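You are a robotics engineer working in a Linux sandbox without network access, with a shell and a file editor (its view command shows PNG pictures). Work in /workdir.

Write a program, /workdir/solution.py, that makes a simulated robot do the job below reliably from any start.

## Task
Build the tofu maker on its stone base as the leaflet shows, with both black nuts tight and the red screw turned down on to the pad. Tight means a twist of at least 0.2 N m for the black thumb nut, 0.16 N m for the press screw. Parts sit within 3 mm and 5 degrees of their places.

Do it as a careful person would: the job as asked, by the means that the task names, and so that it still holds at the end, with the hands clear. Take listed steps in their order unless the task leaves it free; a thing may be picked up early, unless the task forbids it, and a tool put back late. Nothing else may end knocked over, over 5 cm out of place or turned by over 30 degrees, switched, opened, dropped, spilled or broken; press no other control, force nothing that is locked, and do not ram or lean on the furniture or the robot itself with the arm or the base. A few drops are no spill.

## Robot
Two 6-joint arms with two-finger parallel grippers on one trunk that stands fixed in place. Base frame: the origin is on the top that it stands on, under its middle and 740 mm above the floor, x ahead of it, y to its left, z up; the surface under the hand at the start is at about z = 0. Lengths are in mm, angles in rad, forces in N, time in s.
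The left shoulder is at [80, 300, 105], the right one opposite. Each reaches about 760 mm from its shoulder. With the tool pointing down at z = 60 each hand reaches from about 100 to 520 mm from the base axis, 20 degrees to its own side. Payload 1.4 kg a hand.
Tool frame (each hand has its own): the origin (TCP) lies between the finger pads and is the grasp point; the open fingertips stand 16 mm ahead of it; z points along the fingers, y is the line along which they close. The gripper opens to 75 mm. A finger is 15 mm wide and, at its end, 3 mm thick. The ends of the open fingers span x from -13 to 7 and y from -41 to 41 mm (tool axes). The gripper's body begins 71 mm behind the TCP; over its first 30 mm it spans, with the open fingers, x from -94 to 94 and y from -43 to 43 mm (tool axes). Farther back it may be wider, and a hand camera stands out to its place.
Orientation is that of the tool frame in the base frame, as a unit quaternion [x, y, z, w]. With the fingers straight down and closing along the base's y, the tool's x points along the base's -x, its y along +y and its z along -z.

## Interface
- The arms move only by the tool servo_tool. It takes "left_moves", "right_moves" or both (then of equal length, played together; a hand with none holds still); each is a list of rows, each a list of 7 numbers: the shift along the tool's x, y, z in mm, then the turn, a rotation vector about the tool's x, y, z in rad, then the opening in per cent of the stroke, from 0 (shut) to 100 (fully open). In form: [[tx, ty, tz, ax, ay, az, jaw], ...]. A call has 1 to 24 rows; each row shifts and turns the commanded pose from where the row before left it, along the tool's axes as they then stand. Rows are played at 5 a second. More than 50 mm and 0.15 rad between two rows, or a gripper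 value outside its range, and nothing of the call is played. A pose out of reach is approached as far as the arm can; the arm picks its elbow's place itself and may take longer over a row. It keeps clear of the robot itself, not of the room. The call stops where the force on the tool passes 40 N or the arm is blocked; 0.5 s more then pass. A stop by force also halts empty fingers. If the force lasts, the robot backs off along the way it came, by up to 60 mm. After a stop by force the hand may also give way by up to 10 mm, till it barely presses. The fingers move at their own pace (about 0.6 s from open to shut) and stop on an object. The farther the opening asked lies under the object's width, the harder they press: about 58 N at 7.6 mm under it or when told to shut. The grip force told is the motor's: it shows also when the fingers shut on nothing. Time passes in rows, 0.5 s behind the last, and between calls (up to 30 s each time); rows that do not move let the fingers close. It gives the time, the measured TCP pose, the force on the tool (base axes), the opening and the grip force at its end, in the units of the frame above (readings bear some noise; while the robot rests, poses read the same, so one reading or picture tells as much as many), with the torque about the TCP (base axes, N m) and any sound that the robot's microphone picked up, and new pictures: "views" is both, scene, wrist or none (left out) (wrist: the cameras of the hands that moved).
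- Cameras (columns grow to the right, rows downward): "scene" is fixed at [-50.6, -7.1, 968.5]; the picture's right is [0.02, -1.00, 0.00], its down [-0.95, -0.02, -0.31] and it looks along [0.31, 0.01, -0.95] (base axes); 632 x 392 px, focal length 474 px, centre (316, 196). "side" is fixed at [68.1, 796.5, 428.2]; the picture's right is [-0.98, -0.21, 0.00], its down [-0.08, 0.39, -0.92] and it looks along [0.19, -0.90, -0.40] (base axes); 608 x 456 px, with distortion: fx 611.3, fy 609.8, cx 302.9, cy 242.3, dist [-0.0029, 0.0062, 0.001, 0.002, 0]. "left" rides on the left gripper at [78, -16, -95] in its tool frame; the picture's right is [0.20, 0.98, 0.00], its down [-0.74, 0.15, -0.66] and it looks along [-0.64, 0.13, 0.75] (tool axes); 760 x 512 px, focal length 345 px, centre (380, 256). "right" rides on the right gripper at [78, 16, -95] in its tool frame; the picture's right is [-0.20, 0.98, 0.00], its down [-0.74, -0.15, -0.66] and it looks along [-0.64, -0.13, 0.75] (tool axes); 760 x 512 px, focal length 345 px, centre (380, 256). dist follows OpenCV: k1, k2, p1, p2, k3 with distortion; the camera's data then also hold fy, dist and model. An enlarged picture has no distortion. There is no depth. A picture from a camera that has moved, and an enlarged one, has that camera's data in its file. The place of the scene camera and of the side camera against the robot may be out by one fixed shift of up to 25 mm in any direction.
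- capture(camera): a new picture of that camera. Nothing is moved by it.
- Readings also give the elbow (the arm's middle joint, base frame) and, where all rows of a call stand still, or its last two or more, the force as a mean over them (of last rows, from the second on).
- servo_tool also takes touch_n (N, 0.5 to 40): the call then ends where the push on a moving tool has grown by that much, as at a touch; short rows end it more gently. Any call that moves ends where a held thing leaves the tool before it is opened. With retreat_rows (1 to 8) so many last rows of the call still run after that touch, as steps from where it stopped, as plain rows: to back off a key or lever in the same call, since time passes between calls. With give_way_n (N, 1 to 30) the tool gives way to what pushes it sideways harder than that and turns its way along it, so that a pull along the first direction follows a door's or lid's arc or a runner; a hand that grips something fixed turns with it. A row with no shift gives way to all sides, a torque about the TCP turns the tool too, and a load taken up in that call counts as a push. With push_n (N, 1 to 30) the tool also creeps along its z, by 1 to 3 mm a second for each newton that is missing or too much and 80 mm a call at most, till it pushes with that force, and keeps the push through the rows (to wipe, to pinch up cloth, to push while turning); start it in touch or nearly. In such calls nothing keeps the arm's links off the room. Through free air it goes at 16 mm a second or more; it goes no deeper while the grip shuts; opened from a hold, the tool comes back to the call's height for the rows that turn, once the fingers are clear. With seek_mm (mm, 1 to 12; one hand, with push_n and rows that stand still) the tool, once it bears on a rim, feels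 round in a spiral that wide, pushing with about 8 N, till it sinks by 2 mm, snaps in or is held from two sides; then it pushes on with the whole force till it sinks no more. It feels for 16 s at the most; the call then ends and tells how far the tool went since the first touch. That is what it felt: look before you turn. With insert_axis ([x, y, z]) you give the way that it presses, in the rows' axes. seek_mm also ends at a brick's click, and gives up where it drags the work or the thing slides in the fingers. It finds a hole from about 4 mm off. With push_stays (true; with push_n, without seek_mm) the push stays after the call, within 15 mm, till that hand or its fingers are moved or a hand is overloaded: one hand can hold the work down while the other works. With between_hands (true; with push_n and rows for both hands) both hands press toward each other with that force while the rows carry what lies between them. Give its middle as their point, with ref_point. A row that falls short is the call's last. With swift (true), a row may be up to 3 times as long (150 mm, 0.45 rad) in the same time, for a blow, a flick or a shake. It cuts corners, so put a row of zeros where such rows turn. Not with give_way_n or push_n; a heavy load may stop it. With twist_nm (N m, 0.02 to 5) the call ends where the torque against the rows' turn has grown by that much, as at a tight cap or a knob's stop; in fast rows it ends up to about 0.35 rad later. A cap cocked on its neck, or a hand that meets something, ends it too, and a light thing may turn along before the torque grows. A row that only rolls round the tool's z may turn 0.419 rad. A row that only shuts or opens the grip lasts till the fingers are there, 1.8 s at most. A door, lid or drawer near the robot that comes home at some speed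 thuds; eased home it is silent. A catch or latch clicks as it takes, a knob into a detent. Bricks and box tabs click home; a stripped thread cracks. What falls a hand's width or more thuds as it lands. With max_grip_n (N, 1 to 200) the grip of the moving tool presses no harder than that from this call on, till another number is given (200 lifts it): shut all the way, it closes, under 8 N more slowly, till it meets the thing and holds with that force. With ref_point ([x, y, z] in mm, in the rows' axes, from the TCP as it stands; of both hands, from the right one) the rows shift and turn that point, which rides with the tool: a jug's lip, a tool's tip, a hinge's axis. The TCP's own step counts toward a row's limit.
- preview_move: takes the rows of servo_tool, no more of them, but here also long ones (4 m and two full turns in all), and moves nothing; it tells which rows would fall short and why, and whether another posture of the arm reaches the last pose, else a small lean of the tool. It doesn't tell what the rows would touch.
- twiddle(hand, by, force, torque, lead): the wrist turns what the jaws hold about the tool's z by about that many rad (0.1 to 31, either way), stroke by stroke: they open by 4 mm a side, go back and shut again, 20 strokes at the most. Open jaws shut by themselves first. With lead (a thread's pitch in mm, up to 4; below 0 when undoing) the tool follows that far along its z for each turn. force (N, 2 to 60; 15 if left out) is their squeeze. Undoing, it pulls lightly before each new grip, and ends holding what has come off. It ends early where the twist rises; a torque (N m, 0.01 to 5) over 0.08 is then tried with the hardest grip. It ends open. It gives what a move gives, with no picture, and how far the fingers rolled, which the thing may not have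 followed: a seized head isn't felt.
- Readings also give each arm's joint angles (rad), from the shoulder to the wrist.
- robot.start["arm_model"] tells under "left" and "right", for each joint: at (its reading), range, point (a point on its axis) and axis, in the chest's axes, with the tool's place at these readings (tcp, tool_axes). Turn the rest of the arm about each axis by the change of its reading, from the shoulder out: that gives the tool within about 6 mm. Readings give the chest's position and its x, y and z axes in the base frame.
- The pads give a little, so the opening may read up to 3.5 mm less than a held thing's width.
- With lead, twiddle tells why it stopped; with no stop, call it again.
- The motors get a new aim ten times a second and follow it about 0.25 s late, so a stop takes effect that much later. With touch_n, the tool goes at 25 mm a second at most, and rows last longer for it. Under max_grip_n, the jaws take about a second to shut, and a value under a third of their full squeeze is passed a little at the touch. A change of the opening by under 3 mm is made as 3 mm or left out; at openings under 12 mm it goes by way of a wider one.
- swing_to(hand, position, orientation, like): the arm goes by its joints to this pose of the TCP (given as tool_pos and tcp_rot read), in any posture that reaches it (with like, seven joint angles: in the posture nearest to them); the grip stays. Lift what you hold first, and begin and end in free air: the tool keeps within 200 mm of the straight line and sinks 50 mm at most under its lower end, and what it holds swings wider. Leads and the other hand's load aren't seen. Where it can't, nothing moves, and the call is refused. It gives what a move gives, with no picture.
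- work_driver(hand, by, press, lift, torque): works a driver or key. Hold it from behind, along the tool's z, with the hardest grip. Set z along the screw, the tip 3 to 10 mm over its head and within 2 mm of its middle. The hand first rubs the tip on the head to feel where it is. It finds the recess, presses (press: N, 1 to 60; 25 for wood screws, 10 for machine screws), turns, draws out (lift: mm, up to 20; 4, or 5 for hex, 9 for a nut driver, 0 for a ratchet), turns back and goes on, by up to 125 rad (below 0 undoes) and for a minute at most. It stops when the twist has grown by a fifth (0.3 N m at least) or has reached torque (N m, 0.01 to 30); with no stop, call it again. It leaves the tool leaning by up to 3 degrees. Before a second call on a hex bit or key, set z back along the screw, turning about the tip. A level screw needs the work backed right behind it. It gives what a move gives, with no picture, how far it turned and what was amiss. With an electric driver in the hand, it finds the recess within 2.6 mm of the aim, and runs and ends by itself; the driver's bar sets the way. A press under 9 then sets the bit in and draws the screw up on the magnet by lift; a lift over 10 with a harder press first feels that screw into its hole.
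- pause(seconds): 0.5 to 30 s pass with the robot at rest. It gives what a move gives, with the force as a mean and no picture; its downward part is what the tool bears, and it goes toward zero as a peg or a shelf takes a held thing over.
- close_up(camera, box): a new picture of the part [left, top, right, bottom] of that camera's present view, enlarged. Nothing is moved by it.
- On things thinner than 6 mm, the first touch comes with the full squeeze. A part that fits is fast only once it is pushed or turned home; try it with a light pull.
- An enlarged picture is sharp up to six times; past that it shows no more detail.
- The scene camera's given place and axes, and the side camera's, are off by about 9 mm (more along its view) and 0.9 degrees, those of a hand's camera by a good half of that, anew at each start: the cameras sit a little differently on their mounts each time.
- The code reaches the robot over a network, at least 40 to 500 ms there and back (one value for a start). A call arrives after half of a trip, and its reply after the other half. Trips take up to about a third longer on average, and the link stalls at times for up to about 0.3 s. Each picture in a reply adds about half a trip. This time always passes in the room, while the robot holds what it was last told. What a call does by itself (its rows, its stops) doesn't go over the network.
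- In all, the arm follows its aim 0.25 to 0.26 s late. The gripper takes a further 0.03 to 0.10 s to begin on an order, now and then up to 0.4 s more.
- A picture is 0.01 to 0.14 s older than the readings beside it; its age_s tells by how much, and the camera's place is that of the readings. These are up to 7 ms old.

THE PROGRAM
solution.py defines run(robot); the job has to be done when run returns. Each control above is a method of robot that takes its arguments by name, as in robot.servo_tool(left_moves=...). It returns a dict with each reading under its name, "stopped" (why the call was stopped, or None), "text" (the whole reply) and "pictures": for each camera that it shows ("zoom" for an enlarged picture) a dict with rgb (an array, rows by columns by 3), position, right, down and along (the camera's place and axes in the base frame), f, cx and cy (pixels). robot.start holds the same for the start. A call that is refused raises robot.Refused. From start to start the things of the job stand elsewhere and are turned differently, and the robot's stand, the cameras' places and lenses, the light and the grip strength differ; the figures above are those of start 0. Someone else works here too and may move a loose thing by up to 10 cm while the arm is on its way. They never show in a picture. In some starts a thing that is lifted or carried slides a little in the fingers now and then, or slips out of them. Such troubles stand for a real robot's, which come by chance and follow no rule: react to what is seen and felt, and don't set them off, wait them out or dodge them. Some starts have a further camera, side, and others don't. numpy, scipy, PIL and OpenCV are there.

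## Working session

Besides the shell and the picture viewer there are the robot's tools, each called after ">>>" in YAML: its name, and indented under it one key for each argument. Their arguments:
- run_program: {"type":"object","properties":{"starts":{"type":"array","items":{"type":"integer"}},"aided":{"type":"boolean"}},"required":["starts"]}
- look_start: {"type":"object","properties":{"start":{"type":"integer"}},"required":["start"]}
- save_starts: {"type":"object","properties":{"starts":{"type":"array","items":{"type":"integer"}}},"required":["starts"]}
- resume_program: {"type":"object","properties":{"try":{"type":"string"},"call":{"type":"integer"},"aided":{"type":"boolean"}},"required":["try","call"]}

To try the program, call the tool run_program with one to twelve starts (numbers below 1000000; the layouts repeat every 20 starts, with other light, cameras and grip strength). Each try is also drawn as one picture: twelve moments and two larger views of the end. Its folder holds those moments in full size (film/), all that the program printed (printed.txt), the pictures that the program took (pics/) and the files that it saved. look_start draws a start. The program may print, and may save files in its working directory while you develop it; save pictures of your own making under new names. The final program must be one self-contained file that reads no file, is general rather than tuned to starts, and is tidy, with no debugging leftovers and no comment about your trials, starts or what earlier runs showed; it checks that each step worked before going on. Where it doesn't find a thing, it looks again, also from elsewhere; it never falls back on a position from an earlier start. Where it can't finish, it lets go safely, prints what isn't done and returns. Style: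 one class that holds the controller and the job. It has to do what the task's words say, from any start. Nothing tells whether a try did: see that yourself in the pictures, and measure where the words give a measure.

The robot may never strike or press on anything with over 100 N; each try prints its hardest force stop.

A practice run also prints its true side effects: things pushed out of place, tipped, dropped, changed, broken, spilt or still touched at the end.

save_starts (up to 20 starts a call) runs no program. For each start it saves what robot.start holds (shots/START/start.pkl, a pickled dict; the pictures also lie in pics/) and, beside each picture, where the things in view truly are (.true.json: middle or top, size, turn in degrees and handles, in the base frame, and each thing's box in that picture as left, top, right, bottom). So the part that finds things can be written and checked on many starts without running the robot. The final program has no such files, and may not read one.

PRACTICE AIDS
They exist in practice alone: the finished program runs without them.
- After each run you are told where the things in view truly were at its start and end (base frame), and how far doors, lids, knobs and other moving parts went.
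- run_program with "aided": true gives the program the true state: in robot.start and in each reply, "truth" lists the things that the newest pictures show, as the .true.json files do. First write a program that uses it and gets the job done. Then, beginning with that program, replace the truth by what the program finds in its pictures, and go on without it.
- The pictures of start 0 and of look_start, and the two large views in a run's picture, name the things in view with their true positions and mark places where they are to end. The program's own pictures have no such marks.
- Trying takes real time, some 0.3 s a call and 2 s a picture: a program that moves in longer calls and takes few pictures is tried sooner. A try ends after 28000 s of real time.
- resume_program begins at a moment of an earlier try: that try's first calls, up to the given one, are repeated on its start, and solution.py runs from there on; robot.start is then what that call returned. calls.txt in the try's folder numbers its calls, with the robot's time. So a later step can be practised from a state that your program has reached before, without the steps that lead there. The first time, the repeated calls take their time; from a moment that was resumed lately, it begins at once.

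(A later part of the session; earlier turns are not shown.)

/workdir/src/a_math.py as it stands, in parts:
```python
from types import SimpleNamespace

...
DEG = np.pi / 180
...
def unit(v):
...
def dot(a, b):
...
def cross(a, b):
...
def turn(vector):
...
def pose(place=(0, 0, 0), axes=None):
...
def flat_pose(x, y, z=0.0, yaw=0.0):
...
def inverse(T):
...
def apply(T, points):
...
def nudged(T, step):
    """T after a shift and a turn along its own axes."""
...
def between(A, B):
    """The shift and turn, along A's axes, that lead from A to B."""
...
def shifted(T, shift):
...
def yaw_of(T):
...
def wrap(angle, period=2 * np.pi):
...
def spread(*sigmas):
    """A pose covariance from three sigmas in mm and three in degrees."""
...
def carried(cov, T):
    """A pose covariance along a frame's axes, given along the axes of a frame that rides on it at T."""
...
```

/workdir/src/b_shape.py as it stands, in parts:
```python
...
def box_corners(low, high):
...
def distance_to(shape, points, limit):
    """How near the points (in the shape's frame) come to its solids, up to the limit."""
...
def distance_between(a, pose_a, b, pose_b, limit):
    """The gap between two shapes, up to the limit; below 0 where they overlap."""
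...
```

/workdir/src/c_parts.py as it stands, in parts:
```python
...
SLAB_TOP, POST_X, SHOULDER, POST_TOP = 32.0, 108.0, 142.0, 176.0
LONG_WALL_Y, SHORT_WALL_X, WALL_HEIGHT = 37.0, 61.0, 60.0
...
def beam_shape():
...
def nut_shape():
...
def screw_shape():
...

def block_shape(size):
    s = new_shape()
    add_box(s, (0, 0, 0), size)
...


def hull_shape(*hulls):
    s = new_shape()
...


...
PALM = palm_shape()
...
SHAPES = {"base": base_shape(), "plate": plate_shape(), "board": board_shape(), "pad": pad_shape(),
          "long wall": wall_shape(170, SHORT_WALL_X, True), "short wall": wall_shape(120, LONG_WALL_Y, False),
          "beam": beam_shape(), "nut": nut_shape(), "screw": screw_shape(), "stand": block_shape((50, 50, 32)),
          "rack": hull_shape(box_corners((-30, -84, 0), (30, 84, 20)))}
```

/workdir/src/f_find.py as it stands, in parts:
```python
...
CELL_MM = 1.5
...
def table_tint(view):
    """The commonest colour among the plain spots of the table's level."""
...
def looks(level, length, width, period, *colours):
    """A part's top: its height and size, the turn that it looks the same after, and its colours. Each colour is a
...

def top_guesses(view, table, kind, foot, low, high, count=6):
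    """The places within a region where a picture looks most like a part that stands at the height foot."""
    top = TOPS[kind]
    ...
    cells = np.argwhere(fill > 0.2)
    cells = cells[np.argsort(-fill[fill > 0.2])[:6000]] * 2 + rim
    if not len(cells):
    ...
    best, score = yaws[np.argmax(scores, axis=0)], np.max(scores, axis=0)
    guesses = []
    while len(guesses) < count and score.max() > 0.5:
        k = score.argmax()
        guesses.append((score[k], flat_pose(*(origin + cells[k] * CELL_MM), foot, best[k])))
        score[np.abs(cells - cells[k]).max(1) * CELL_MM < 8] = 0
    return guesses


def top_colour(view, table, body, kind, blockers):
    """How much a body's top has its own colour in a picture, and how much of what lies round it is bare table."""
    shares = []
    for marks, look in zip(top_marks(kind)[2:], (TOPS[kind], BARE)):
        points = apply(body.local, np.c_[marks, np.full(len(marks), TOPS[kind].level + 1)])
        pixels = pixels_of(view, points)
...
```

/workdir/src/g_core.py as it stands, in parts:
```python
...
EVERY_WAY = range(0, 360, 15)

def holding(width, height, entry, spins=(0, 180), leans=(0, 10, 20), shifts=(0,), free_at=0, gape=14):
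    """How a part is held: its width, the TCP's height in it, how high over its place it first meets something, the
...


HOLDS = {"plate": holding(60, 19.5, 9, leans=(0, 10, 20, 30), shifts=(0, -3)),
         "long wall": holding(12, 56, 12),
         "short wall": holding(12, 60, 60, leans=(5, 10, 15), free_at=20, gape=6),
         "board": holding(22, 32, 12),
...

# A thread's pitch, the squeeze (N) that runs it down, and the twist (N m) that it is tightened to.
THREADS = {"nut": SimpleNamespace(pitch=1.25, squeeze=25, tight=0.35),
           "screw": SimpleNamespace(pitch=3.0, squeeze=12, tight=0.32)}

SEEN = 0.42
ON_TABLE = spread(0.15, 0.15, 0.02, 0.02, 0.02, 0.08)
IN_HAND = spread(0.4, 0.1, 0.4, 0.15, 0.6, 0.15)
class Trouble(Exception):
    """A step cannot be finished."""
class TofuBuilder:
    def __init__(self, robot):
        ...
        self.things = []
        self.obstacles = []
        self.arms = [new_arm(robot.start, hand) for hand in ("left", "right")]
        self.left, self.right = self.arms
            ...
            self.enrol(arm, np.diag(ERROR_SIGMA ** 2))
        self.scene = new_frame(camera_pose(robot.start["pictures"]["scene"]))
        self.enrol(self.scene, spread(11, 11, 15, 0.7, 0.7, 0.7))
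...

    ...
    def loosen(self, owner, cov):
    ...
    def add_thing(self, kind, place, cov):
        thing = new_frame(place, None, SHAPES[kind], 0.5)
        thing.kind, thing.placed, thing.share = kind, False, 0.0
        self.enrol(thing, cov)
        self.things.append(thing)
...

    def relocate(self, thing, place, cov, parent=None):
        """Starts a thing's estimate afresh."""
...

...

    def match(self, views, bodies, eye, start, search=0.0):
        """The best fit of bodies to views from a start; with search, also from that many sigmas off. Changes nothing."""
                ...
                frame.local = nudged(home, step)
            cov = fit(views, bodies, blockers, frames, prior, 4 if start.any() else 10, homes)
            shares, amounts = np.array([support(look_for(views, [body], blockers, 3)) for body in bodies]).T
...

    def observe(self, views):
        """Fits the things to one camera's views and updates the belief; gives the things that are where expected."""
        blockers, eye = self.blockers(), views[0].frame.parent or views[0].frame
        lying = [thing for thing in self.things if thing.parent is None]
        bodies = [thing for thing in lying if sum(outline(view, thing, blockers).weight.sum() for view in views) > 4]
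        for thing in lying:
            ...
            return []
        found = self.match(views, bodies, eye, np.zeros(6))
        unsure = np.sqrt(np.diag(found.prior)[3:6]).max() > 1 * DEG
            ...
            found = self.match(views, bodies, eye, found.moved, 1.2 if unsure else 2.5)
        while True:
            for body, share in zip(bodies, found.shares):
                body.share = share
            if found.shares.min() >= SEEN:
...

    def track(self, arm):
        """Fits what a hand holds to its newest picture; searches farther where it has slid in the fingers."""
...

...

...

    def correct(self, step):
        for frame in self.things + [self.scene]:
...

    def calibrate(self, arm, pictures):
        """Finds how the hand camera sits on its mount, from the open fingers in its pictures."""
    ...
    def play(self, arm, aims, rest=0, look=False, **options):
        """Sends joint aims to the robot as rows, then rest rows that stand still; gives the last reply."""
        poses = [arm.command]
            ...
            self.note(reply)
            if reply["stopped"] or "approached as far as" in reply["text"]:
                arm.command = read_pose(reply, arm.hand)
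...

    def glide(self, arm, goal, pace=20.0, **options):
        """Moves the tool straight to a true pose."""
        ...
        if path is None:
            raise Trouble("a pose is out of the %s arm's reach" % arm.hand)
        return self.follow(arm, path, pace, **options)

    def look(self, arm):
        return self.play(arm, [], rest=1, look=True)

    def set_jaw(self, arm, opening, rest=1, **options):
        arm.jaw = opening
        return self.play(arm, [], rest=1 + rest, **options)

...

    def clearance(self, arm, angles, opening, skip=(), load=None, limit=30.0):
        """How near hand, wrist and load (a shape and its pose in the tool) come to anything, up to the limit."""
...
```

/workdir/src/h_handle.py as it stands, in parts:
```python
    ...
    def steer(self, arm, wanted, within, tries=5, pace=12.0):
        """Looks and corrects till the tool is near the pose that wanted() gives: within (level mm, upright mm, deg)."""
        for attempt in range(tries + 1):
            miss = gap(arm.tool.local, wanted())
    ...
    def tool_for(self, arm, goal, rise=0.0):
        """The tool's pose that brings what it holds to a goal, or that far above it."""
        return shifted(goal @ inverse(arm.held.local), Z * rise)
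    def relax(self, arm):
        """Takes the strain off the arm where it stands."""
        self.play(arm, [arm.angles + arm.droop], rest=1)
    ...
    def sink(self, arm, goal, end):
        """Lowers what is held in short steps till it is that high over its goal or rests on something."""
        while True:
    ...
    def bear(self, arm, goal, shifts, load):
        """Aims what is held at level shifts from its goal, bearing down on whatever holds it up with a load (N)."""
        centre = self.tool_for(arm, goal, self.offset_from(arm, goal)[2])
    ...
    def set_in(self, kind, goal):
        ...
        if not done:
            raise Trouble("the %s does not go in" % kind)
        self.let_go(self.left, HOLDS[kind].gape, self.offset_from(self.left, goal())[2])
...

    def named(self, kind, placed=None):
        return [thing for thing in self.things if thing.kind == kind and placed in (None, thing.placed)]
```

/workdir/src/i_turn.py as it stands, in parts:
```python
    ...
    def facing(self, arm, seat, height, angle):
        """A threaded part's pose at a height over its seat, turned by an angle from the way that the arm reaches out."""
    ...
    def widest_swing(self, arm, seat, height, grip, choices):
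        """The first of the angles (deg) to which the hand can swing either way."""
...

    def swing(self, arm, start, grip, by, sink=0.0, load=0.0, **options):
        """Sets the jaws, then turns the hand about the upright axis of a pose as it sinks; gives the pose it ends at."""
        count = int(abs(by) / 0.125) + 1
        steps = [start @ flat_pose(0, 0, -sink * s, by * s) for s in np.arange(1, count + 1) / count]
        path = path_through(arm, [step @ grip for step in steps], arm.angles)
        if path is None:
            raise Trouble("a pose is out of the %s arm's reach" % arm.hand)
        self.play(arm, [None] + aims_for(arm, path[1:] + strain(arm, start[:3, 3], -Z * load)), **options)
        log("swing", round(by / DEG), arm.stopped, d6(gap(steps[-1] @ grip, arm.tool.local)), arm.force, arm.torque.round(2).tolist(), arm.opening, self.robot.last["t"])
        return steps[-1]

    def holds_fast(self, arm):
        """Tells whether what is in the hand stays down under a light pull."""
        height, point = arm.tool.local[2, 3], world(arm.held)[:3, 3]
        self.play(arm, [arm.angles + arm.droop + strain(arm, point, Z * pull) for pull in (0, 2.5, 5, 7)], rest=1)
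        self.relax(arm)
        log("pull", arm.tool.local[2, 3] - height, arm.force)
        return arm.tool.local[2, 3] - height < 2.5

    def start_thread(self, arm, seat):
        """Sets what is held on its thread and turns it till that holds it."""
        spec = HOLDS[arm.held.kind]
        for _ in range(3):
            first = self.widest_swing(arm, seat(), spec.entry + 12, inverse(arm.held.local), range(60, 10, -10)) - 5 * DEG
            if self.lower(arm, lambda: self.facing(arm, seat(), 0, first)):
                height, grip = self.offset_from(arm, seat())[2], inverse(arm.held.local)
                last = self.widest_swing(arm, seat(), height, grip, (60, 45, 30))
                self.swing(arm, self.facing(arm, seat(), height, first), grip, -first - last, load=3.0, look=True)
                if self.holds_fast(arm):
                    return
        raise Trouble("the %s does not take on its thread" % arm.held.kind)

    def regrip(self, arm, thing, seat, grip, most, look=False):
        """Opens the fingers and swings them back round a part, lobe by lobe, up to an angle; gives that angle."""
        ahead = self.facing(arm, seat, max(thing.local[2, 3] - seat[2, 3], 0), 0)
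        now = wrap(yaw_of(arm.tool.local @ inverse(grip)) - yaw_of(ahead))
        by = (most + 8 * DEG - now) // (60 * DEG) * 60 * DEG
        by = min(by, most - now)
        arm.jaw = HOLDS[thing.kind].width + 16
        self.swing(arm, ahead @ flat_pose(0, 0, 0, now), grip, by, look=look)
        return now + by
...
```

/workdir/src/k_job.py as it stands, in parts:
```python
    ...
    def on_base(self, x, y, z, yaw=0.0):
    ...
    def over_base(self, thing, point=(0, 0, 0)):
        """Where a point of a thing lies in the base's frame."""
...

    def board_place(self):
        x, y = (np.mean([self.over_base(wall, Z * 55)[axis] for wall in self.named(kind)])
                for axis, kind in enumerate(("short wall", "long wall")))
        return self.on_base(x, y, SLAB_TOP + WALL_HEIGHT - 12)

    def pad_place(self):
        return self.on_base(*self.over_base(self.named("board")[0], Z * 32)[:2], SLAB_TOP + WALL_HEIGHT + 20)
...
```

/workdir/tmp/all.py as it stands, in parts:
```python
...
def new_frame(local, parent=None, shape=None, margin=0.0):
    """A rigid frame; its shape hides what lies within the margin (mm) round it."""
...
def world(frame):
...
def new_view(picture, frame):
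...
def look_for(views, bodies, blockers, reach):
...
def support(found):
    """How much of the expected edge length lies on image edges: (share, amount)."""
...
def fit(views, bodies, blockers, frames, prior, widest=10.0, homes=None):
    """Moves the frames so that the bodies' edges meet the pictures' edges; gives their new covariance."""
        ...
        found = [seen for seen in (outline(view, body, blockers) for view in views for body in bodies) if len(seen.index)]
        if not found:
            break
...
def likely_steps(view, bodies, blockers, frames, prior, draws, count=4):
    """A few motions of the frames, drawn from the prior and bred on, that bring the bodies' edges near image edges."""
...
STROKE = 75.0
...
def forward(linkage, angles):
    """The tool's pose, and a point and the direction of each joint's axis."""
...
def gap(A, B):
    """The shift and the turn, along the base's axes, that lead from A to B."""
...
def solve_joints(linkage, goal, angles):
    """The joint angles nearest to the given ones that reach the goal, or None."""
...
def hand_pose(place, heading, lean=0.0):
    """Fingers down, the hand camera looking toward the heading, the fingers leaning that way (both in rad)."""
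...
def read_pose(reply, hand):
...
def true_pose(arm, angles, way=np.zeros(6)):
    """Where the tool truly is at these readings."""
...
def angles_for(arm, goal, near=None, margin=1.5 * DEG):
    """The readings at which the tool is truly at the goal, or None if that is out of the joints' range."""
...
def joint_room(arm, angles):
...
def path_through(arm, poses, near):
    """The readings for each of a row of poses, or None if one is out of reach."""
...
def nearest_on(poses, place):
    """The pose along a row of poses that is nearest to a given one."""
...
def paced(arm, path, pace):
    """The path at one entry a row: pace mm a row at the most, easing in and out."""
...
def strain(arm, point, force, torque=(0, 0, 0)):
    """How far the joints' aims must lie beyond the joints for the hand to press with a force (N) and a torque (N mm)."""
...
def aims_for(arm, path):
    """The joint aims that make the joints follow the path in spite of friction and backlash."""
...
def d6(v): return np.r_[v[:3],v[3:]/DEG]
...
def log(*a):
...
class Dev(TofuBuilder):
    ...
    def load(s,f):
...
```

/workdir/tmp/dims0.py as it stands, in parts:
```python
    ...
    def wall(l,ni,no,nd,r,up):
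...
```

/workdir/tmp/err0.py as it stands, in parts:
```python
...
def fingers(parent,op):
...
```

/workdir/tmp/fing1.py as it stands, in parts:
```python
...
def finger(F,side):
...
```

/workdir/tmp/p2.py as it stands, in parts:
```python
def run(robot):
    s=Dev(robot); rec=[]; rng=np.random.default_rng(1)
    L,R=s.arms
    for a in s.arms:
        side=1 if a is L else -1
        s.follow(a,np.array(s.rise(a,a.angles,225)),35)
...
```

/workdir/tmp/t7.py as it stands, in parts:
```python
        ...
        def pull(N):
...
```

```bash
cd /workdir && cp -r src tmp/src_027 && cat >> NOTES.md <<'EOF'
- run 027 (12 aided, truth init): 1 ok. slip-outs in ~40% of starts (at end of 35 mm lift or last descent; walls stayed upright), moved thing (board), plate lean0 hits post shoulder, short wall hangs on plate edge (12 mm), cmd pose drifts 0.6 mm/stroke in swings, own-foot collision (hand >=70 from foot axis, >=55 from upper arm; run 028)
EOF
python3 - <<'EOF'
p='/workdir/src/g_core.py'; s=open(p).read()
def rep(a,b,cnt=1):
    global s
    assert s.count(a)>=1,a
    s=s.replace(a,b) if cnt==0 else s.replace(a,b,cnt)
a=s.index('def holding('); b=s.index('# A thread')
s=s[:a]+'''def holding(width, height, entry, spins=(0, 180), leans=(0, 10, 20), shifts=(0,), free_at=0, home=3.3, gape=14):
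    """How a part is held and set in: its width, the TCP's height in it, how high over its place it first meets
    something, the turns that it looks the same after, the hand's leans and shifts along it, how high over its place it
    is let go, under what height nothing can hold it up any more, and how far the fingers open to let it go."""
    grips = [(0.05 * abs(lean - leans[0]) + 0.02 * abs(shift - shifts[0]), hand_pose((shift, 0, height), 0, lean * DEG))
             for lean in leans for shift in shifts]
    return SimpleNamespace(width=width, entry=entry, grips=grips, free_at=free_at, home=home, gape=gape,
                           spins=[flat_pose(0, 0, 0, spin * DEG) for spin in spins])


HOLDS = {"plate": holding(60, 20, 9, leans=(0, -10, -18, 10), shifts=(0, -12, -22)),
         "long wall": holding(12, 53, 12),
         "short wall": holding(12, 58, 60, leans=(15, 22, 30), shifts=(0, -10), free_at=4, home=7.5, gape=6),
         "board": holding(22, 32, 12, home=5),
         "pad": holding(28, 20, 8, EVERY_WAY),
         "beam": holding(30, 20, 34, leans=(15, 22, 30, 37), shifts=(0, -30, 30, -60)),
         "nut": holding(25.5, 22, 14, EVERY_WAY, (30, 25, 20), (-5,), free_at=7, home=11),
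         "screw": holding(39, 66, 34, range(0, 360, 60), (35, 30, 25, 20), (-3,), free_at=9.5, home=14)}

'''+s[b:]
rep('''SEEN = 0.42
''','''KIT = ["base", "beam", "board", "plate", "long wall", "long wall", "short wall", "short wall", "screw", "pad", "nut", "nut"]

# The share of a thing's edges that a picture must show: to go on believing in it, and to take it as found.
SEEN, FOUND = 0.42, 0.56
''')
rep('''        self.obstacles = []
''','''        self.holders = []
        self.fences = []
''')
rep('''        thing.kind, thing.placed, thing.share = kind, False, 0.0
''','''        thing.kind, thing.placed, thing.share, thing.misses, thing.fall, thing.checked = kind, False, 0.0, 0, None, False
''')
rep('''    def relocate(self''','''    def named(self, kind, placed=None):
        return [thing for thing in self.things if thing.kind == kind and placed in (None, thing.placed)]

    def relocate(self''')
rep('''    def match(self, views, bodies, eye, start, search=0.0):''','''    def match(self, views, bodies, eye, start, search=0.0, widest=10):''')
rep("4 if start.any() else 10, homes)","4 if start.any() else widest, homes)")
rep('''    def observe(self, views):''','''    def observe(self, views, widest=10):''')
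rep('''        lying = [thing for thing in self.things if thing.parent is None]
        bodies = [thing for thing in lying if sum(''','''        lying = [thing for thing in self.things if thing.parent is None and thing.fall is None]
        bodies = [thing for thing in lying if sum(''')
rep("found = self.match(views, bodies, eye, np.zeros(6))","found = self.match(views, bodies, eye, np.zeros(6), 0, widest)")
rep('''        while True:
            for body, share in zip(bodies, found.shares):
''','''        if eye is not self.scene and found.shares.max() > FOUND:
            for body, share in zip(bodies, found.shares):
                body.misses = 0 if share > SEEN else body.misses + (share < 0.25)
        while True:
            for body, share in zip(bodies, found.shares):
''')
a=s.index('    def track('); b=s.index('    def correct(')
s=s[:a]+'''    def trial_fit(self, view, thing, start, prior, widest=10):
        """How well a thing alone fits a view from a start, and where. Changes nothing."""
        home, thing.local = thing.local, start
        blockers = [body for body in self.blockers() if body is not thing] + [thing]
        cov = fit([view], [thing], blockers, [thing], prior, widest)
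        share, amount = support(look_for([view], [thing], blockers, 3))
        place, thing.local = thing.local, home
        return SimpleNamespace(share=share, amount=amount, place=place, cov=cov)

    def track(self, arm):
        """Fits what a hand holds to its newest picture; searches farther where it has slid in the fingers."""
        thing = arm.held
        best = self.trial_fit(arm.view, thing, thing.local, thing.slack + carried(IN_HAND, thing.local))
        if best.share < thing.usual - 0.07:
            prior = carried(spread(3, 0.5, 3, 1, 4, 1), thing.local)
            slides = [pose((x, 0, z), turn(Y * tip * DEG)) for x in (-7, 0, 7) for z in (-6, 0, 6, 12) for tip in (-10, 0, 10)]
            slid = max((self.trial_fit(arm.view, thing, slide @ thing.local, prior) for slide in slides), key=lambda t: t.share)
            best = slid if slid.share > max(best.share + 0.04, FOUND) else best
        if best.share >= SEEN:
            thing.local, thing.slack = best.place, best.cov
        thing.share = best.share
        thing.usual += 0.5 * (max(thing.share, 0.6) - thing.usual)

'''+s[b:]
rep('''        """Sends joint aims to the robot as rows, then rest rows that stand still; gives the last reply."""''',
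    '''        """Sends joint aims to the robot as rows, then rest rows that stand still; tells whether the twist stopped it."""''')
a=s.index('            if reply["stopped"] or "approached'); b=s.index('    def glide(')
s=s[:a]+'''            stopped = reply["stopped"] or ("out of reach" if "approached as far as" in reply["text"] else None)
            if stopped:
                arm.command = read_pose(reply, arm.hand)
                if "the measured one" not in reply["text"]:
                    arm.command = nearest_on(poses[first:last + 1], arm.command)
            if arm.held and ("left the tool" in reply["text"] or arm.opening < HOLDS[arm.held.kind].width - 6):
                raise Trouble("the %s slipped out of the %s hand" % (self.release(arm, 60).kind, arm.hand))
            if stopped and "twist_nm" in options and "torque" in stopped:
                return True
            if stopped:
                raise Trouble("the %s arm was stopped: %s" % (arm.hand, stopped))
        if look:
            arm.view = new_view(reply["pictures"][arm.hand], arm.camera)
            if arm.held:
                self.track(arm)
            self.observe([arm.view])
        return False

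    def release(self, arm, fall):
        """Notes that what a hand held is free, and may have fallen that far; gives the thing."""
        thing, arm.held = arm.held, None
        self.relocate(thing, world(thing), spread(3, 3, 3, 3, 3, 3))
        thing.fall = fall
        return thing

    def follow(self, arm, path, pace=30.0, look=False, free=True):
        """Moves along a path of joint readings. In free air, learns how far the joints rest from their aims."""
        start = arm.angles
        aims = aims_for(arm, paced(arm, path, pace))
        self.play(arm, aims, rest=1 if look else 0, look=look)
        if free:
            sure = (np.abs(arm.angles - start) > 0.4 * DEG) & (np.abs(path[-1] - path[-2]) > 0.05 * DEG)
            way = np.sign(path[-1] - path[-2])
            surprise = np.clip(np.where(sure, aims[-1] - arm.angles - arm.droop - arm.band * way, 0), -2 * DEG, 2 * DEG)
            arm.droop += 0.4 * surprise
            arm.band = np.clip(arm.band + 0.12 * surprise * way, 0.15 * DEG, 0.9 * DEG)

'''+s[b:]
rep("        return self.follow(arm, path, pace, **options)","        self.follow(arm, path, pace, **options)")
rep("        return self.play(arm, [], rest=1, look=True)","        self.play(arm, [], rest=1, look=True)")
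rep("        return self.play(arm, [], rest=1 + rest, **options)","        self.play(arm, [], rest=1 + rest, **options)")
a=s.index('    def clearance(')
s=s[:a]+'''    def clearance(self, arm, angles, opening, skip=None, load=None, limit=30.0, floor=-99.0):
        """How near hand, wrist and load come to anything, the arm's own foot and a floor included, up to the limit."""
        T = true_pose(arm, angles)
        parts = [(finger.shape, T @ pose(Y * side * opening / 2)) for finger, side in zip(arm.fingers, (1, -1))]
        parts += [(PALM, T), (arm.lens.shape, T)] + ([(load.shape, T @ load.local)] if load else [])
        joints = apply(arm.foot, forward(arm.linkage, angles)[1])
        limbs = np.vstack([np.linspace(joints[2], joints[3], 7), joints[4:]])
        skins = [apply(place, shape.skin) for shape, place in parts]
        skin, foot = np.vstack(skins), joints[0] * (1, 1, 0)
        limit = min(limit, np.vstack(skins[2:])[:, 2].min(), skin[:, 2].min() - floor,
                    distance_to_line(skin, foot, foot + Z * joints[1, 2]) - 64, distance_to_line(skin, *joints[1:3]) - 50)
        for body in self.things + self.holders + self.fences + [MAST]:
            if body.parent is None and body is not skip:
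                limit = distance_to(body.shape, apply(inverse(body.local), limbs), limit + 45) - 45
                for shape, place in parts:
                    limit = distance_between(body.shape, body.local, shape, place, limit)
        return limit

    def lifted(self, arm, place, height, near):
        """The readings with the tool straight above a pose, leaning outward no more than it has to."""
        outward = unit((place[:3, 3] - arm.linkage.point[0]) * (1, 1, 0))
        for margin in (min(3 * DEG, joint_room(arm, near) - 0.3 * DEG), 0.0):
            for lean in np.arange(0, 60, 4) * DEG:
                goal = pose((*place[:2, 3], height), turn(cross(outward, Z) * lean) @ place[:3, :3])
                angles = angles_for(arm, goal, near, margin)
                if angles is not None:
                    return angles
        return None

    def rise(self, arm, angles, height):
        """The path straight up from a posture, or None."""
        place, path = true_pose(arm, angles), [angles]
        for level in np.arange(height, place[2, 3] + 5, -20.0)[::-1]:
            path.append(self.lifted(arm, place, level, path[-1]))
            if path[-1] is None:
                return None
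        return path

    def lift(self, arm, by, look=False):
        path = self.rise(arm, arm.angles, arm.tool.local[2, 3] + by)
        if path is None:
            raise Trouble("the %s hand cannot rise" % arm.hand)
        self.follow(arm, np.array(path), 10, look)

    def floor(self):
        """The height that a hand keeps above on its way: that of the tallest thing that may stand unseen."""
        return 70.0 if self.named("base") else POST_TOP + 10

    def route(self, arm, goal, opening):
        """The three legs of a clear way to the goal readings: up, across and down, as low as can be."""
        ends = [true_pose(arm, angles)[2, 3] for angles in (arm.angles, goal)]
        best = (-np.inf, None)
        for height in [0] + list(np.arange(max(ends), 340, 25.0)):
            up, down = self.rise(arm, arm.angles, height), self.rise(arm, goal, height)
            if up and down:
                count = int(np.abs(down[-1] - up[-1]).max() / (2.5 * DEG)) + 2
                across = list(np.linspace(up[-1], down[-1], count))
                least = 18.0
                for angles in across[::-1]:
                    least = self.clearance(arm, angles, opening, None, arm.held, least, self.floor())
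                    if least < best[0] + 1:
                        break
                if least >= best[0] + 1:
                    best = (least, (up, across, down[::-1]))
                if least >= 17:
                    break
        if best[0] < 3:
            raise Trouble("the %s arm finds no clear way" % arm.hand)
        return best[1]

    def go(self, arm, goal, jaw=None, look=False):
        """Goes to a true pose by a clear way, setting the fingers once it has risen."""
        angles, jaw = angles_for(arm, goal), arm.jaw if jaw is None else jaw
        if angles is None:
            raise Trouble("a pose is out of the %s arm's reach" % arm.hand)
        up, across, down = self.route(arm, angles, max(arm.opening, jaw))
        for leg, last in ((up, False), (across, len(down) < 2), (down, True)):
            if len(leg) > 1:
                self.follow(arm, np.array([arm.angles] + leg[1:]), 25.0 if arm.held else 35.0, look and last)
            arm.jaw = jaw

    def park(self, arm):
        side = 1 if arm is self.left else -1
        goal = hand_pose((290, side * 370, 225), side * 10 * DEG, 22 * DEG)
        if np.linalg.norm(goal[:3, 3] - arm.tool.local[:3, 3]) > 40:
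            self.go(arm, goal)

    def travel(self, arm, goal, jaw=None):
        """Parks the other hand, goes to a true pose and looks."""
        self.park(self.right if arm is self.left else self.left)
        self.go(arm, goal, jaw, look=True)
'''
open(p,'w').write(s)

p='/workdir/src/b_shape.py'; s=open(p).read()
s+='''

def distance_to_line(points, start, end):
    along = np.clip((points - start) @ (end - start) / dot(end - start, end - start), 0, 1)
    return np.linalg.norm(points - start - along[:, None] * (end - start), axis=1).min()
'''
open(p,'w').write(s)

p='/workdir/src/c_parts.py'; s=open(p).read()
a=s.index('def block_shape'); b=s.index('def hull_shape')
s=s[:a]+s[b:]
a=s.index('          "beam": beam_shape()')
s=s[:a]+'''          "beam": beam_shape(), "nut": nut_shape(), "screw": screw_shape()}

# What a part that stands raised at the start stands in: a stretch of the rack, or the screw's stand at any turn.
RACK = hull_shape(box_corners((-32, -22, 0), (32, 22, 20)))
STAND = hull_shape([(34 * np.cos(a), 34 * np.sin(a), z) for a in np.arange(12) * np.pi / 6 for z in (0, 32)])
HOLDERS = {"long wall": RACK, "short wall": RACK, "screw": STAND}
'''
open(p,'w').write(s)
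p='/workdir/src/g_core.py'; s=open(p).read()
rep('''ON_TABLE = ''','''MAST = new_frame(np.eye(4), None, hull_shape(box_corners((-55, -55, 0), (55, 55, 100)), box_corners((-80, -30, 0), (30, 30, 400))))
ON_TABLE = ''')
open(p,'w').write(s)

p='/workdir/src/f_find.py'; s=open(p).read()
rep('''def top_guesses(view, table, kind, foot, low, high, count=6):
    """The places within a region where a picture looks most like a part that stands at the height foot."""''',
'''def top_guesses(view, table, kind, foot, low, high):
    """The places within a region where a picture looks like a part that stands at the height foot, best first."""''')
a=s.index('    guesses = []\n'); b=s.index('def top_colour')
s=s[:a]+'''    guesses = []
    while len(guesses) < 40 and score.max() > 0.5:
        k = score.argmax()
        guesses.append(flat_pose(*(origin + cells[k] * CELL_MM), foot, best[k]))
        score[np.abs(cells - cells[k]).max(1) * CELL_MM < 8] = 0
    return guesses


'''+s[b:]
rep("cells = cells[np.argsort(-fill[fill > 0.2])[:6000]] * 2 + rim","cells = cells[np.argsort(-fill[fill > 0.2])[:int(3e5 / top.size[0] ** 0.8)]] * 2 + rim")
rep("def top_colour(view, table, body, kind, blockers):","def top_colour(view, table, place, kind, blockers):")
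rep("How much a body's top","How much a part's top")
rep("apply(body.local, np.c_[marks","apply(place, np.c_[marks")
open(p,'w').write(s)
EOF
cat > src/h_find.py <<'EOF'

    # ------------------------------------------------------------ finding and checking

    def missing(self):
        kinds = list(KIT)
        for thing in self.things:
            kinds.remove(thing.kind)
        return kinds

    def forget(self, thing):
        self.things = [other for other in self.things if other is not thing]

    def scene_view(self):
        """The scene camera's whole view, put together from four enlarged pictures."""
        high, wide = (size // 2 for size in self.robot.start["pictures"]["scene"]["rgb"].shape[:2])
        tiles = [[self.robot.close_up(camera="scene", box=[x, y, x + wide, y + high])["pictures"]["zoom"]
                  for x in (0, wide)] for y in (0, high)]
        whole = np.vstack([np.hstack([tile["rgb"] for tile in row]) for row in tiles])
        return new_view(dict(tiles[0][0], rgb=whole), self.scene)

    def overlaps(self, kind, place):
        """Tells whether a part at a place would stand in or on a known thing."""
        sunk = shifted(place, -Z * 3)
        return any(distance_between(other.shape, other.local, SHAPES[kind], sunk, 0) < -1.5
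                   for other in self.things if other.parent is None)

    def best_guess(self, view, table, kind, guesses):
        """The guess that fits a view best as a part of a kind, if any is good enough."""
        body, hands = new_frame(None, None, SHAPES[kind], 0.5), self.blockers()[len(self.things):]
        best = (0, None)
        for guess in itertools.islice((guess for guess in guesses if not self.overlaps(kind, guess)), 7):
            trial = self.trial_fit(view, body, guess, spread(3, 3, 2, 0.5, 0.5, 3), 6)
            colour, bare = top_colour(view, table, trial.place, kind, hands)
            merit = trial.share + 0.3 * colour + 0.2 * bare
            log("   guess", kind, trial.place[:3, 3], "%.2f %.0f %.2f %.2f" % (trial.share, trial.amount, colour, bare))
            if trial.share > 0.48 and trial.amount > 5 and colour > 0.45 and merit > max(best[0], 0.8):
                best = (merit, best[1]) if self.overlaps(kind, trial.place) else (merit, trial.place)
        return best[1]

    def discover(self, view):
        """Looks in a view for the parts that are missing, and takes those found into the belief."""
        table, count = table_tint(view), len(self.things)
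        for kind in dict.fromkeys(self.missing()) if table is not None else []:
            foot, unsure, tilt = (7, 4, 1.2) if kind in HOLDERS else (0, 0.1, 0.05)
            guesses = top_guesses(view, table, kind, foot, *WORKSPACE)
            while kind in self.missing():
                place = self.best_guess(view, table, kind, guesses)
                if place is None:
                    break
                self.add_thing(kind, flat_pose(*place[:2, 3], foot, yaw_of(place)), spread(30, 30, unsure, tilt, tilt, 6))
        if len(self.things) > count:
            self.observe([view], 3)
            self.things = self.things[:count] + [thing for thing in self.things[count:] if thing.share >= SEEN]

    def viewpoint(self, arm, place):
        """A clear pose from which a hand's camera sees a place from aslant, or None."""
        out = place[:3, 3] - arm.linkage.point[0]
        ahead = np.arctan2(out[1], out[0])
        headings = sorted(ahead + np.arange(-75, 76, 15) * DEG,
                          key=lambda way: abs(way - ahead) + 2 * abs(wrap(way - yaw_of(place) - 45 * DEG, 90 * DEG)))
        for some in (headings[:3], headings[3:]):
            for distance, heading, lean in itertools.product(range(200, 401, 40), some, (12, 22, 32)):
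                tool = hand_pose((0, 0, 0), heading, lean * DEG)
                goal = shifted(tool, place[:3, 3] - apply(tool @ arm.camera.local, unit((0, -0.25, 1)) * distance))
                angles = angles_for(arm, goal, None, 5 * DEG)
                if angles is not None and self.clearance(arm, angles, STROKE, None, None, 18, self.floor()) >= 18:
                    return goal
        return None

    def view_from_aslant(self, place):
        """Looks at a place with the hand on its side of the table, or else with the other; gives the view."""
        for arm in self.arms[::1 if place[1, 3] > -100 else -1]:
            goal = self.viewpoint(arm, place)
            if goal is not None:
                self.travel(arm, goal, 45)
                return arm.view
        raise Trouble("no hand can get a view of a place")

    def search(self):
        """Looks from more and more places till all parts are found."""
        for arm in self.arms:
            self.park(arm)
        self.discover(self.scene_view())
        for spot in self.draws.permutation(LOOKOUTS):
            if not self.missing():
                break
            view = self.view_from_aslant(flat_pose(*spot, 20, self.draws.uniform(0, np.pi / 2)))
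            self.discover(self.scene_view())
            self.discover(view)
        if self.missing():
            raise Trouble("not found: " + ", ".join(self.missing()))

    def inspect(self, thing):
        """Looks at a thing that was let go, fell or was not seen, and fits it afresh; forgets it if it is not there."""
        top, fall = thing.local, min(thing.fall, thing.local[2, 3])
        view = self.view_from_aslant(top @ pose(thing.shape.ball[0] * (0, 0, 0.7) - Z * fall / 2))
        starts = [shifted(top, -Z * depth) for depth in np.linspace(0, fall, int(abs(fall) / 5) + 1)]
        trials = [self.trial_fit(view, thing, start, spread(2, 2, 2, 1.5, 1.5, 2), 6) for start in starts]
        if max(trial.share for trial in trials) < 0.68:
            for start in starts[::-2]:
                thing.local = start
                for step in likely_steps(view, [thing], self.blockers(), [thing], spread(8, 8, 3, 4, 3, 6), self.draws, 3):
                    trials.append(self.trial_fit(view, thing, nudged(start, step), spread(3, 3, 3, 3, 3, 3), 5))
        best = max(trials, key=lambda trial: np.sqrt(trial.amount) * (trial.share - 0.35))
        log("INSPECT", thing.kind, "%.2f %.0f" % (best.share, best.amount), d6(gap(top, best.place)), [round(t.share, 2) for t in trials])
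        if best.share < FOUND - 0.06 * (fall < 15):
            return self.forget(thing)
        self.relocate(thing, best.place, spread(4, 4, 4, 3, 3, 3))
        thing.fall, thing.misses, thing.checked = None, 0, True
        self.observe([view], 3)

    def mark_surroundings(self):
        """Notes what raised parts stand in, and fences off the table beyond the kit, where other things stand."""
        for thing in self.things:
            place = flat_pose(*thing.local[:2, 3], 0, yaw_of(thing.local))
            known = any(np.linalg.norm(holder.local[:3, 3] - place[:3, 3]) < 15 for holder in self.holders)
            if thing.kind in HOLDERS and 3 < thing.local[2, 3] < 16 and not known:
                self.holders.append(new_frame(place, None, HOLDERS[thing.kind]))
        far, side, _ = self.extent = np.vstack([apply(thing.local, thing.shape.skin) for thing in self.things] + [self.extent]).max(0)
        front = [(far + x, y, z) for x, z in ((22, 0), (300, 0), (170, 265), (300, 265)) for y in (-400, 700)]
        self.fences = [new_frame(np.eye(4), None, hull_shape(front, box_corners((120, side + 40, 0), (far, side + 200, 75))))]

    def take_stock(self):
        """Frees the hands, and makes sure of every part whose place is in doubt."""
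        for arm in self.arms:
            if arm.held:
                self.put_back(arm)
        for thing in list(self.things):
            if thing.misses >= 3 and thing.fall is None and not thing.placed:
                thing.fall = 0
            if thing.fall is not None:
                self.inspect(thing)
        if self.missing():
            self.search()
        self.mark_surroundings()

    def survey(self):
        """Finds the kit, and learns from it how far off each arm's readings are."""
        for arm in self.arms:
            if self.calibrate(arm, [self.robot.start["pictures"][arm.hand]]) < SEEN:
                raise Trouble("the %s camera does not show the fingers" % arm.hand)
        self.search()
        walls = self.named("long wall") + self.named("short wall")
        self.view_from_aslant(pose(np.mean([wall.local[:3, 3] for wall in walls], axis=0) + Z * 30, walls[0].local[:3, :3]))
        self.view_from_aslant(self.on_base(0, 0, 50))
EOF
git mv 2>/dev/null; mv src/i_turn.py src/j_turn.py; rm src/h_handle.py
cat > src/i_handle.py <<'EOF'

    # ------------------------------------------------------------ choosing holds

    def cost_at(self, arm, tool, opening, thing, rises):
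        """How cramped the hand and its joints are at heights above a pose; infinite where it cannot be there."""
        path = [None]
        for rise in rises:
            path.append(angles_for(arm, shifted(tool, Z * rise), path[-1], 2.5 * DEG))
            if path[-1] is None:
                return np.inf
        cost = 15 * DEG / min(joint_room(arm, angles) for angles in path[1:])
        for angles in path[1:]:
            room = self.clearance(arm, angles, opening, thing, None, 14.0)
            if room < 1.5:
                return np.inf
            cost += 12 / room
        return cost

    def ways_to_hold(self, arm, thing, place, grips, final=False):
        """For each of the grips that will do with a thing at a place: the least cost, and the turn and opening for it."""
        spec, ways = HOLDS[thing.kind], {}
        rises = np.linspace(spec.free_at + 1, spec.entry + 8, 4) if final else (1, 12, 25, 50)
        for gape in [spec.gape - 2] if final else [18, 9]:
            opening = min(STROKE, spec.width + gape)
            for k in [k for k in grips if k not in ways]:
                costs = [self.cost_at(arm, place @ spin @ spec.grips[k][1], opening, thing, rises) for spin in spec.spins]
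                if np.isfinite(min(costs)):
                    cost = min(costs) + spec.grips[k][0] / 2 + 3 * (gape == 9)
                    ways[k] = SimpleNamespace(cost=cost, spin=spec.spins[np.argmin(costs)], opening=opening)
        return ways

    def best_hold(self, thing, takes, puts):
        """The best grip among those that do both for taking and for putting, or None."""
        holds = [SimpleNamespace(cost=takes[k].cost + puts[k].cost, grip=HOLDS[thing.kind].grips[k][1], take=takes[k].spin,
                                 put=puts[k].spin, opening=takes[k].opening) for k in takes if k in puts]
        return min(holds, key=lambda hold: hold.cost, default=None)

    def free_spots(self, thing):
        """Poses on the bare table between the hands, the roomiest and nearest first."""
        spots = []
        yaws = np.arange(0, 180, 30) * DEG if len(HOLDS[thing.kind].spins) == 2 else [0.0]
        for x, y, yaw in itertools.product(range(150, 421, 20), range(-160, 141, 20), yaws):
            spot, room = flat_pose(x, y, 0, yaw), 40.0
            for body in self.things + self.holders + self.fences + [MAST]:
                if body is not thing and room > 12:
                    room = distance_between(body.shape, body.local, thing.shape, spot, room)
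            if room > 12:
                spots.append((np.hypot(x - 60, abs(y) + 300) / 100 + 20 / room, spot))
        return sorted(spots, key=lambda entry: entry[0])

    def plan_ferry(self, thing, puts):
        """The arm, spot and hold that best bring a thing to where the left hand can take it on."""
        every, plans = range(len(HOLDS[thing.kind].grips)), []
        bringers = [(arm, self.ways_to_hold(arm, thing, thing.local, every)) for arm in self.arms]
        for cost, spot in self.free_spots(thing)[:200] if thing.kind != "screw" else []:
            taking = self.best_hold(thing, self.ways_to_hold(self.left, thing, spot, puts), puts)
            for arm, takes in bringers if taking else []:
                bringing = self.best_hold(thing, takes, self.ways_to_hold(arm, thing, spot, takes))
                if bringing:
                    plans.append((cost + taking.cost + bringing.cost, arm, spot, bringing))
            if len(plans) >= 12:
                break
        return min(plans, key=lambda plan: plan[0], default=None)

    # ------------------------------------------------------------ picking and placing

    def steer(self, arm, wanted, within, tries=3):
        """Looks and corrects till the tool is near the pose that wanted() gives: within (level mm, upright mm, deg).
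        Gives how many times that it is still off."""
        for attempt in range(tries + 1):
            miss = gap(arm.tool.local, wanted())
            off = (np.array([np.hypot(*miss[:2]), abs(miss[2]), np.linalg.norm(miss[3:]) / DEG]) / within).max()
            if off < 1 or attempt == tries:
                return off
            self.glide(arm, wanted(), 12, look=True)

    def pick(self, arm, thing, hold):
        """Takes a thing and lifts it."""
        def over(rise):
            if thing.share < (SEEN if thing.checked else 0.6):
                thing.fall = 0
                raise Trouble("the %s is not where it was" % thing.kind)
            return shifted(thing.local @ hold.take @ hold.grip, Z * rise)

        self.travel(arm, shifted(thing.local @ hold.take @ hold.grip, Z * 50), hold.opening)
        self.steer(arm, lambda: over(25), (3, 4, 2))
        over(0)
        thing.checked = True
        if self.steer(arm, lambda: shifted(thing.local @ hold.take @ hold.grip, Z * 0), (2, 2, 1.5)) > 2:
            thing.fall = 0
            raise Trouble("the fingers do not get down round the " + thing.kind)
        self.set_jaw(arm, 0, rest=2, max_grip_n=200)
        if not -4.5 < arm.opening - HOLDS[thing.kind].width < 5:
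            self.set_jaw(arm, hold.opening, rest=2)
            thing.fall = 0
            raise Trouble("the fingers do not close on the " + thing.kind)
        thing.origin, thing.checked = thing.local @ hold.take, False
        slide = between(np.eye(4), inverse(arm.tool.local) @ thing.origin @ hold.grip) * (1, 0, 1, 0, 1, 0)
        in_hand = nudged(np.eye(4), slide) @ inverse(hold.grip)
        self.relocate(thing, in_hand, ON_TABLE, arm.tool)
        thing.slack, thing.usual = carried(spread(1.2, 0.5, 1.2, 1, 2, 1), in_hand), 0.75
        arm.held = thing
        self.lift(arm, 35, look=True)

    def tool_for(self, arm, goal, rise=0.0):
        """The tool's pose that brings what it holds to a goal, or that far above it."""
        return shifted(goal @ inverse(arm.held.local), Z * rise)

    def offset_from(self, arm, goal):
        return world(arm.held)[:3, 3] - goal[:3, 3]

    def relax(self, arm):
        """Takes the strain off the arm where it stands."""
        self.play(arm, [arm.angles + arm.droop], rest=1)

    def let_go(self, arm, gape, fall):
        """Opens the fingers and rises; what was held may sink by so much. Gives the thing."""
        self.relax(arm)
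        thing = self.release(arm, fall)
        self.set_jaw(arm, min(STROKE, arm.opening + gape), rest=2)
        self.lift(arm, 30)
        return thing

    def sink(self, arm, goal, end):
        """Lowers what is held in short steps till it is that high over its goal or rests on something."""
        while True:
            height = self.offset_from(arm, goal)[2]
            self.glide(arm, self.tool_for(arm, goal, max(height - 7, end - 3)), 3, free=False)
            if not end + 0.5 < self.offset_from(arm, goal)[2] < height - 3:
                return

    def bear(self, arm, goal, shifts, load):
        """Aims what is held at level shifts from its goal, bearing down on whatever holds it up with a load (N)."""
        centre = self.tool_for(arm, goal, self.offset_from(arm, goal)[2])
        path = path_through(arm, [shifted(centre, np.r_[shift, 0]) for shift in shifts], arm.angles)
        if path is None:
            raise Trouble("a pose is out of the %s arm's reach" % arm.hand)
        self.play(arm, aims_for(arm, path[1:] + strain(arm, world(arm.held)[:3, 3], -Z * load)))

    def work_in(self, arm, goal, home):
        """Slides what is held round widening circles about its goal; tells whether it sank on the way."""
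        aim, level = np.split(self.offset_from(arm, goal()), [2])
        centre, radius, spots, angle = np.zeros(2), 4.0, [], np.arctan2(-aim[1], -aim[0]) - np.pi / 4
        while radius <= 10:
            angles = angle + np.arange(7) * np.pi / 12
            arc = centre + radius * np.c_[np.cos(angles), np.sin(angles)]
            arc += np.maximum(1 - np.arange(7) / 4, 0)[:, None] * (aim - arc[0])
            self.bear(arm, goal(), arc[1:], 3.0)
            aim, angle, offset = arc[-1], angles[-1], self.offset_from(arm, goal())
            log("   stir", radius, centre, aim, d6(gap(goal(), world(arm.held))), arm.force)
            spots.append(offset[:2])
            if offset[2] < max(home, level - 5):
                return True
            if len(spots) == 4:
                centre, radius, spots = np.clip(centre - 1.3 * np.mean(spots, axis=0), -7, 7), radius + 1.5, []
                self.look(arm)
        return False

    def lower(self, arm, goal, entry, end, home):
        """Lowers what is held from above the height entry to the height end over the place that goal() gives. It is in
        once it is under the height home."""
        self.travel(arm, self.tool_for(arm, goal(), entry + 14))
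        for _ in range(3):
            self.steer(arm, lambda: self.tool_for(arm, goal(), entry + 4), (1.2, 2.5, 1))
            for _ in range(8):
                self.sink(arm, goal(), end)
                self.look(arm)
                log("   sunk", d6(gap(goal(), world(arm.held))), arm.force)
                if self.offset_from(arm, goal())[2] < home:
                    return
                if not self.work_in(arm, goal, home):
                    break
            self.glide(arm, self.tool_for(arm, goal(), entry + 10), 8, look=True)
        raise Trouble("the %s does not go in" % arm.held.kind)

    def stand_down(self, arm, place, entry=3):
        """Sets what is held at a place where it stands free."""
        self.lower(arm, lambda: place, entry, 0, 4)
        thing = self.let_go(arm, 14, 0)
        thing.fall = None
        self.look(arm)

    def put_back(self, arm):
        origin = arm.held.origin
        self.stand_down(arm, origin, HOLDS[arm.held.kind].entry if origin[2, 3] > 3 else 3)

    def fetch(self, thing, goal):
        """Gets a thing into the left hand, by way of a spot on the table if need be; gives the hold."""
        puts = self.ways_to_hold(self.left, thing, goal, range(len(HOLDS[thing.kind].grips)), final=True)
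        hold = self.best_hold(thing, self.ways_to_hold(self.left, thing, thing.local, puts), puts)
        if hold is None:
            plan = self.plan_ferry(thing, puts)
            if plan is None:
                thing.fall = 0
                raise Trouble("no hand can get at the " + thing.kind)
            _, arm, spot, hold = plan
            log("ferry", arm.hand, spot[:2, 3], round(yaw_of(spot) / DEG), round(hold.cost, 1))
            self.pick(arm, thing, hold)
            self.stand_down(arm, spot @ hold.put)
            hold = self.best_hold(thing, self.ways_to_hold(self.left, thing, thing.local, puts), puts)
            if hold is None:
                raise Trouble("the left hand cannot get at the " + thing.kind)
        log("hold", thing.kind, round(hold.cost, 1), hold.grip[:3, 3], round(np.arcsin(hold.grip[0, 2]) / DEG), hold.opening)
        self.pick(self.left, thing, hold)
        return hold

    def sits(self, thing, place, within=2.3):
        """Tells whether a thing is at a place, by so many mm and a few degrees."""
        misses = [gap(place @ spin, thing.local) for spin in HOLDS[thing.kind].spins[:2]]
        if len(HOLDS[thing.kind].spins) > 2:
            misses = [np.r_[misses[0][:3], cross(Z, thing.local[:3, 2])]]
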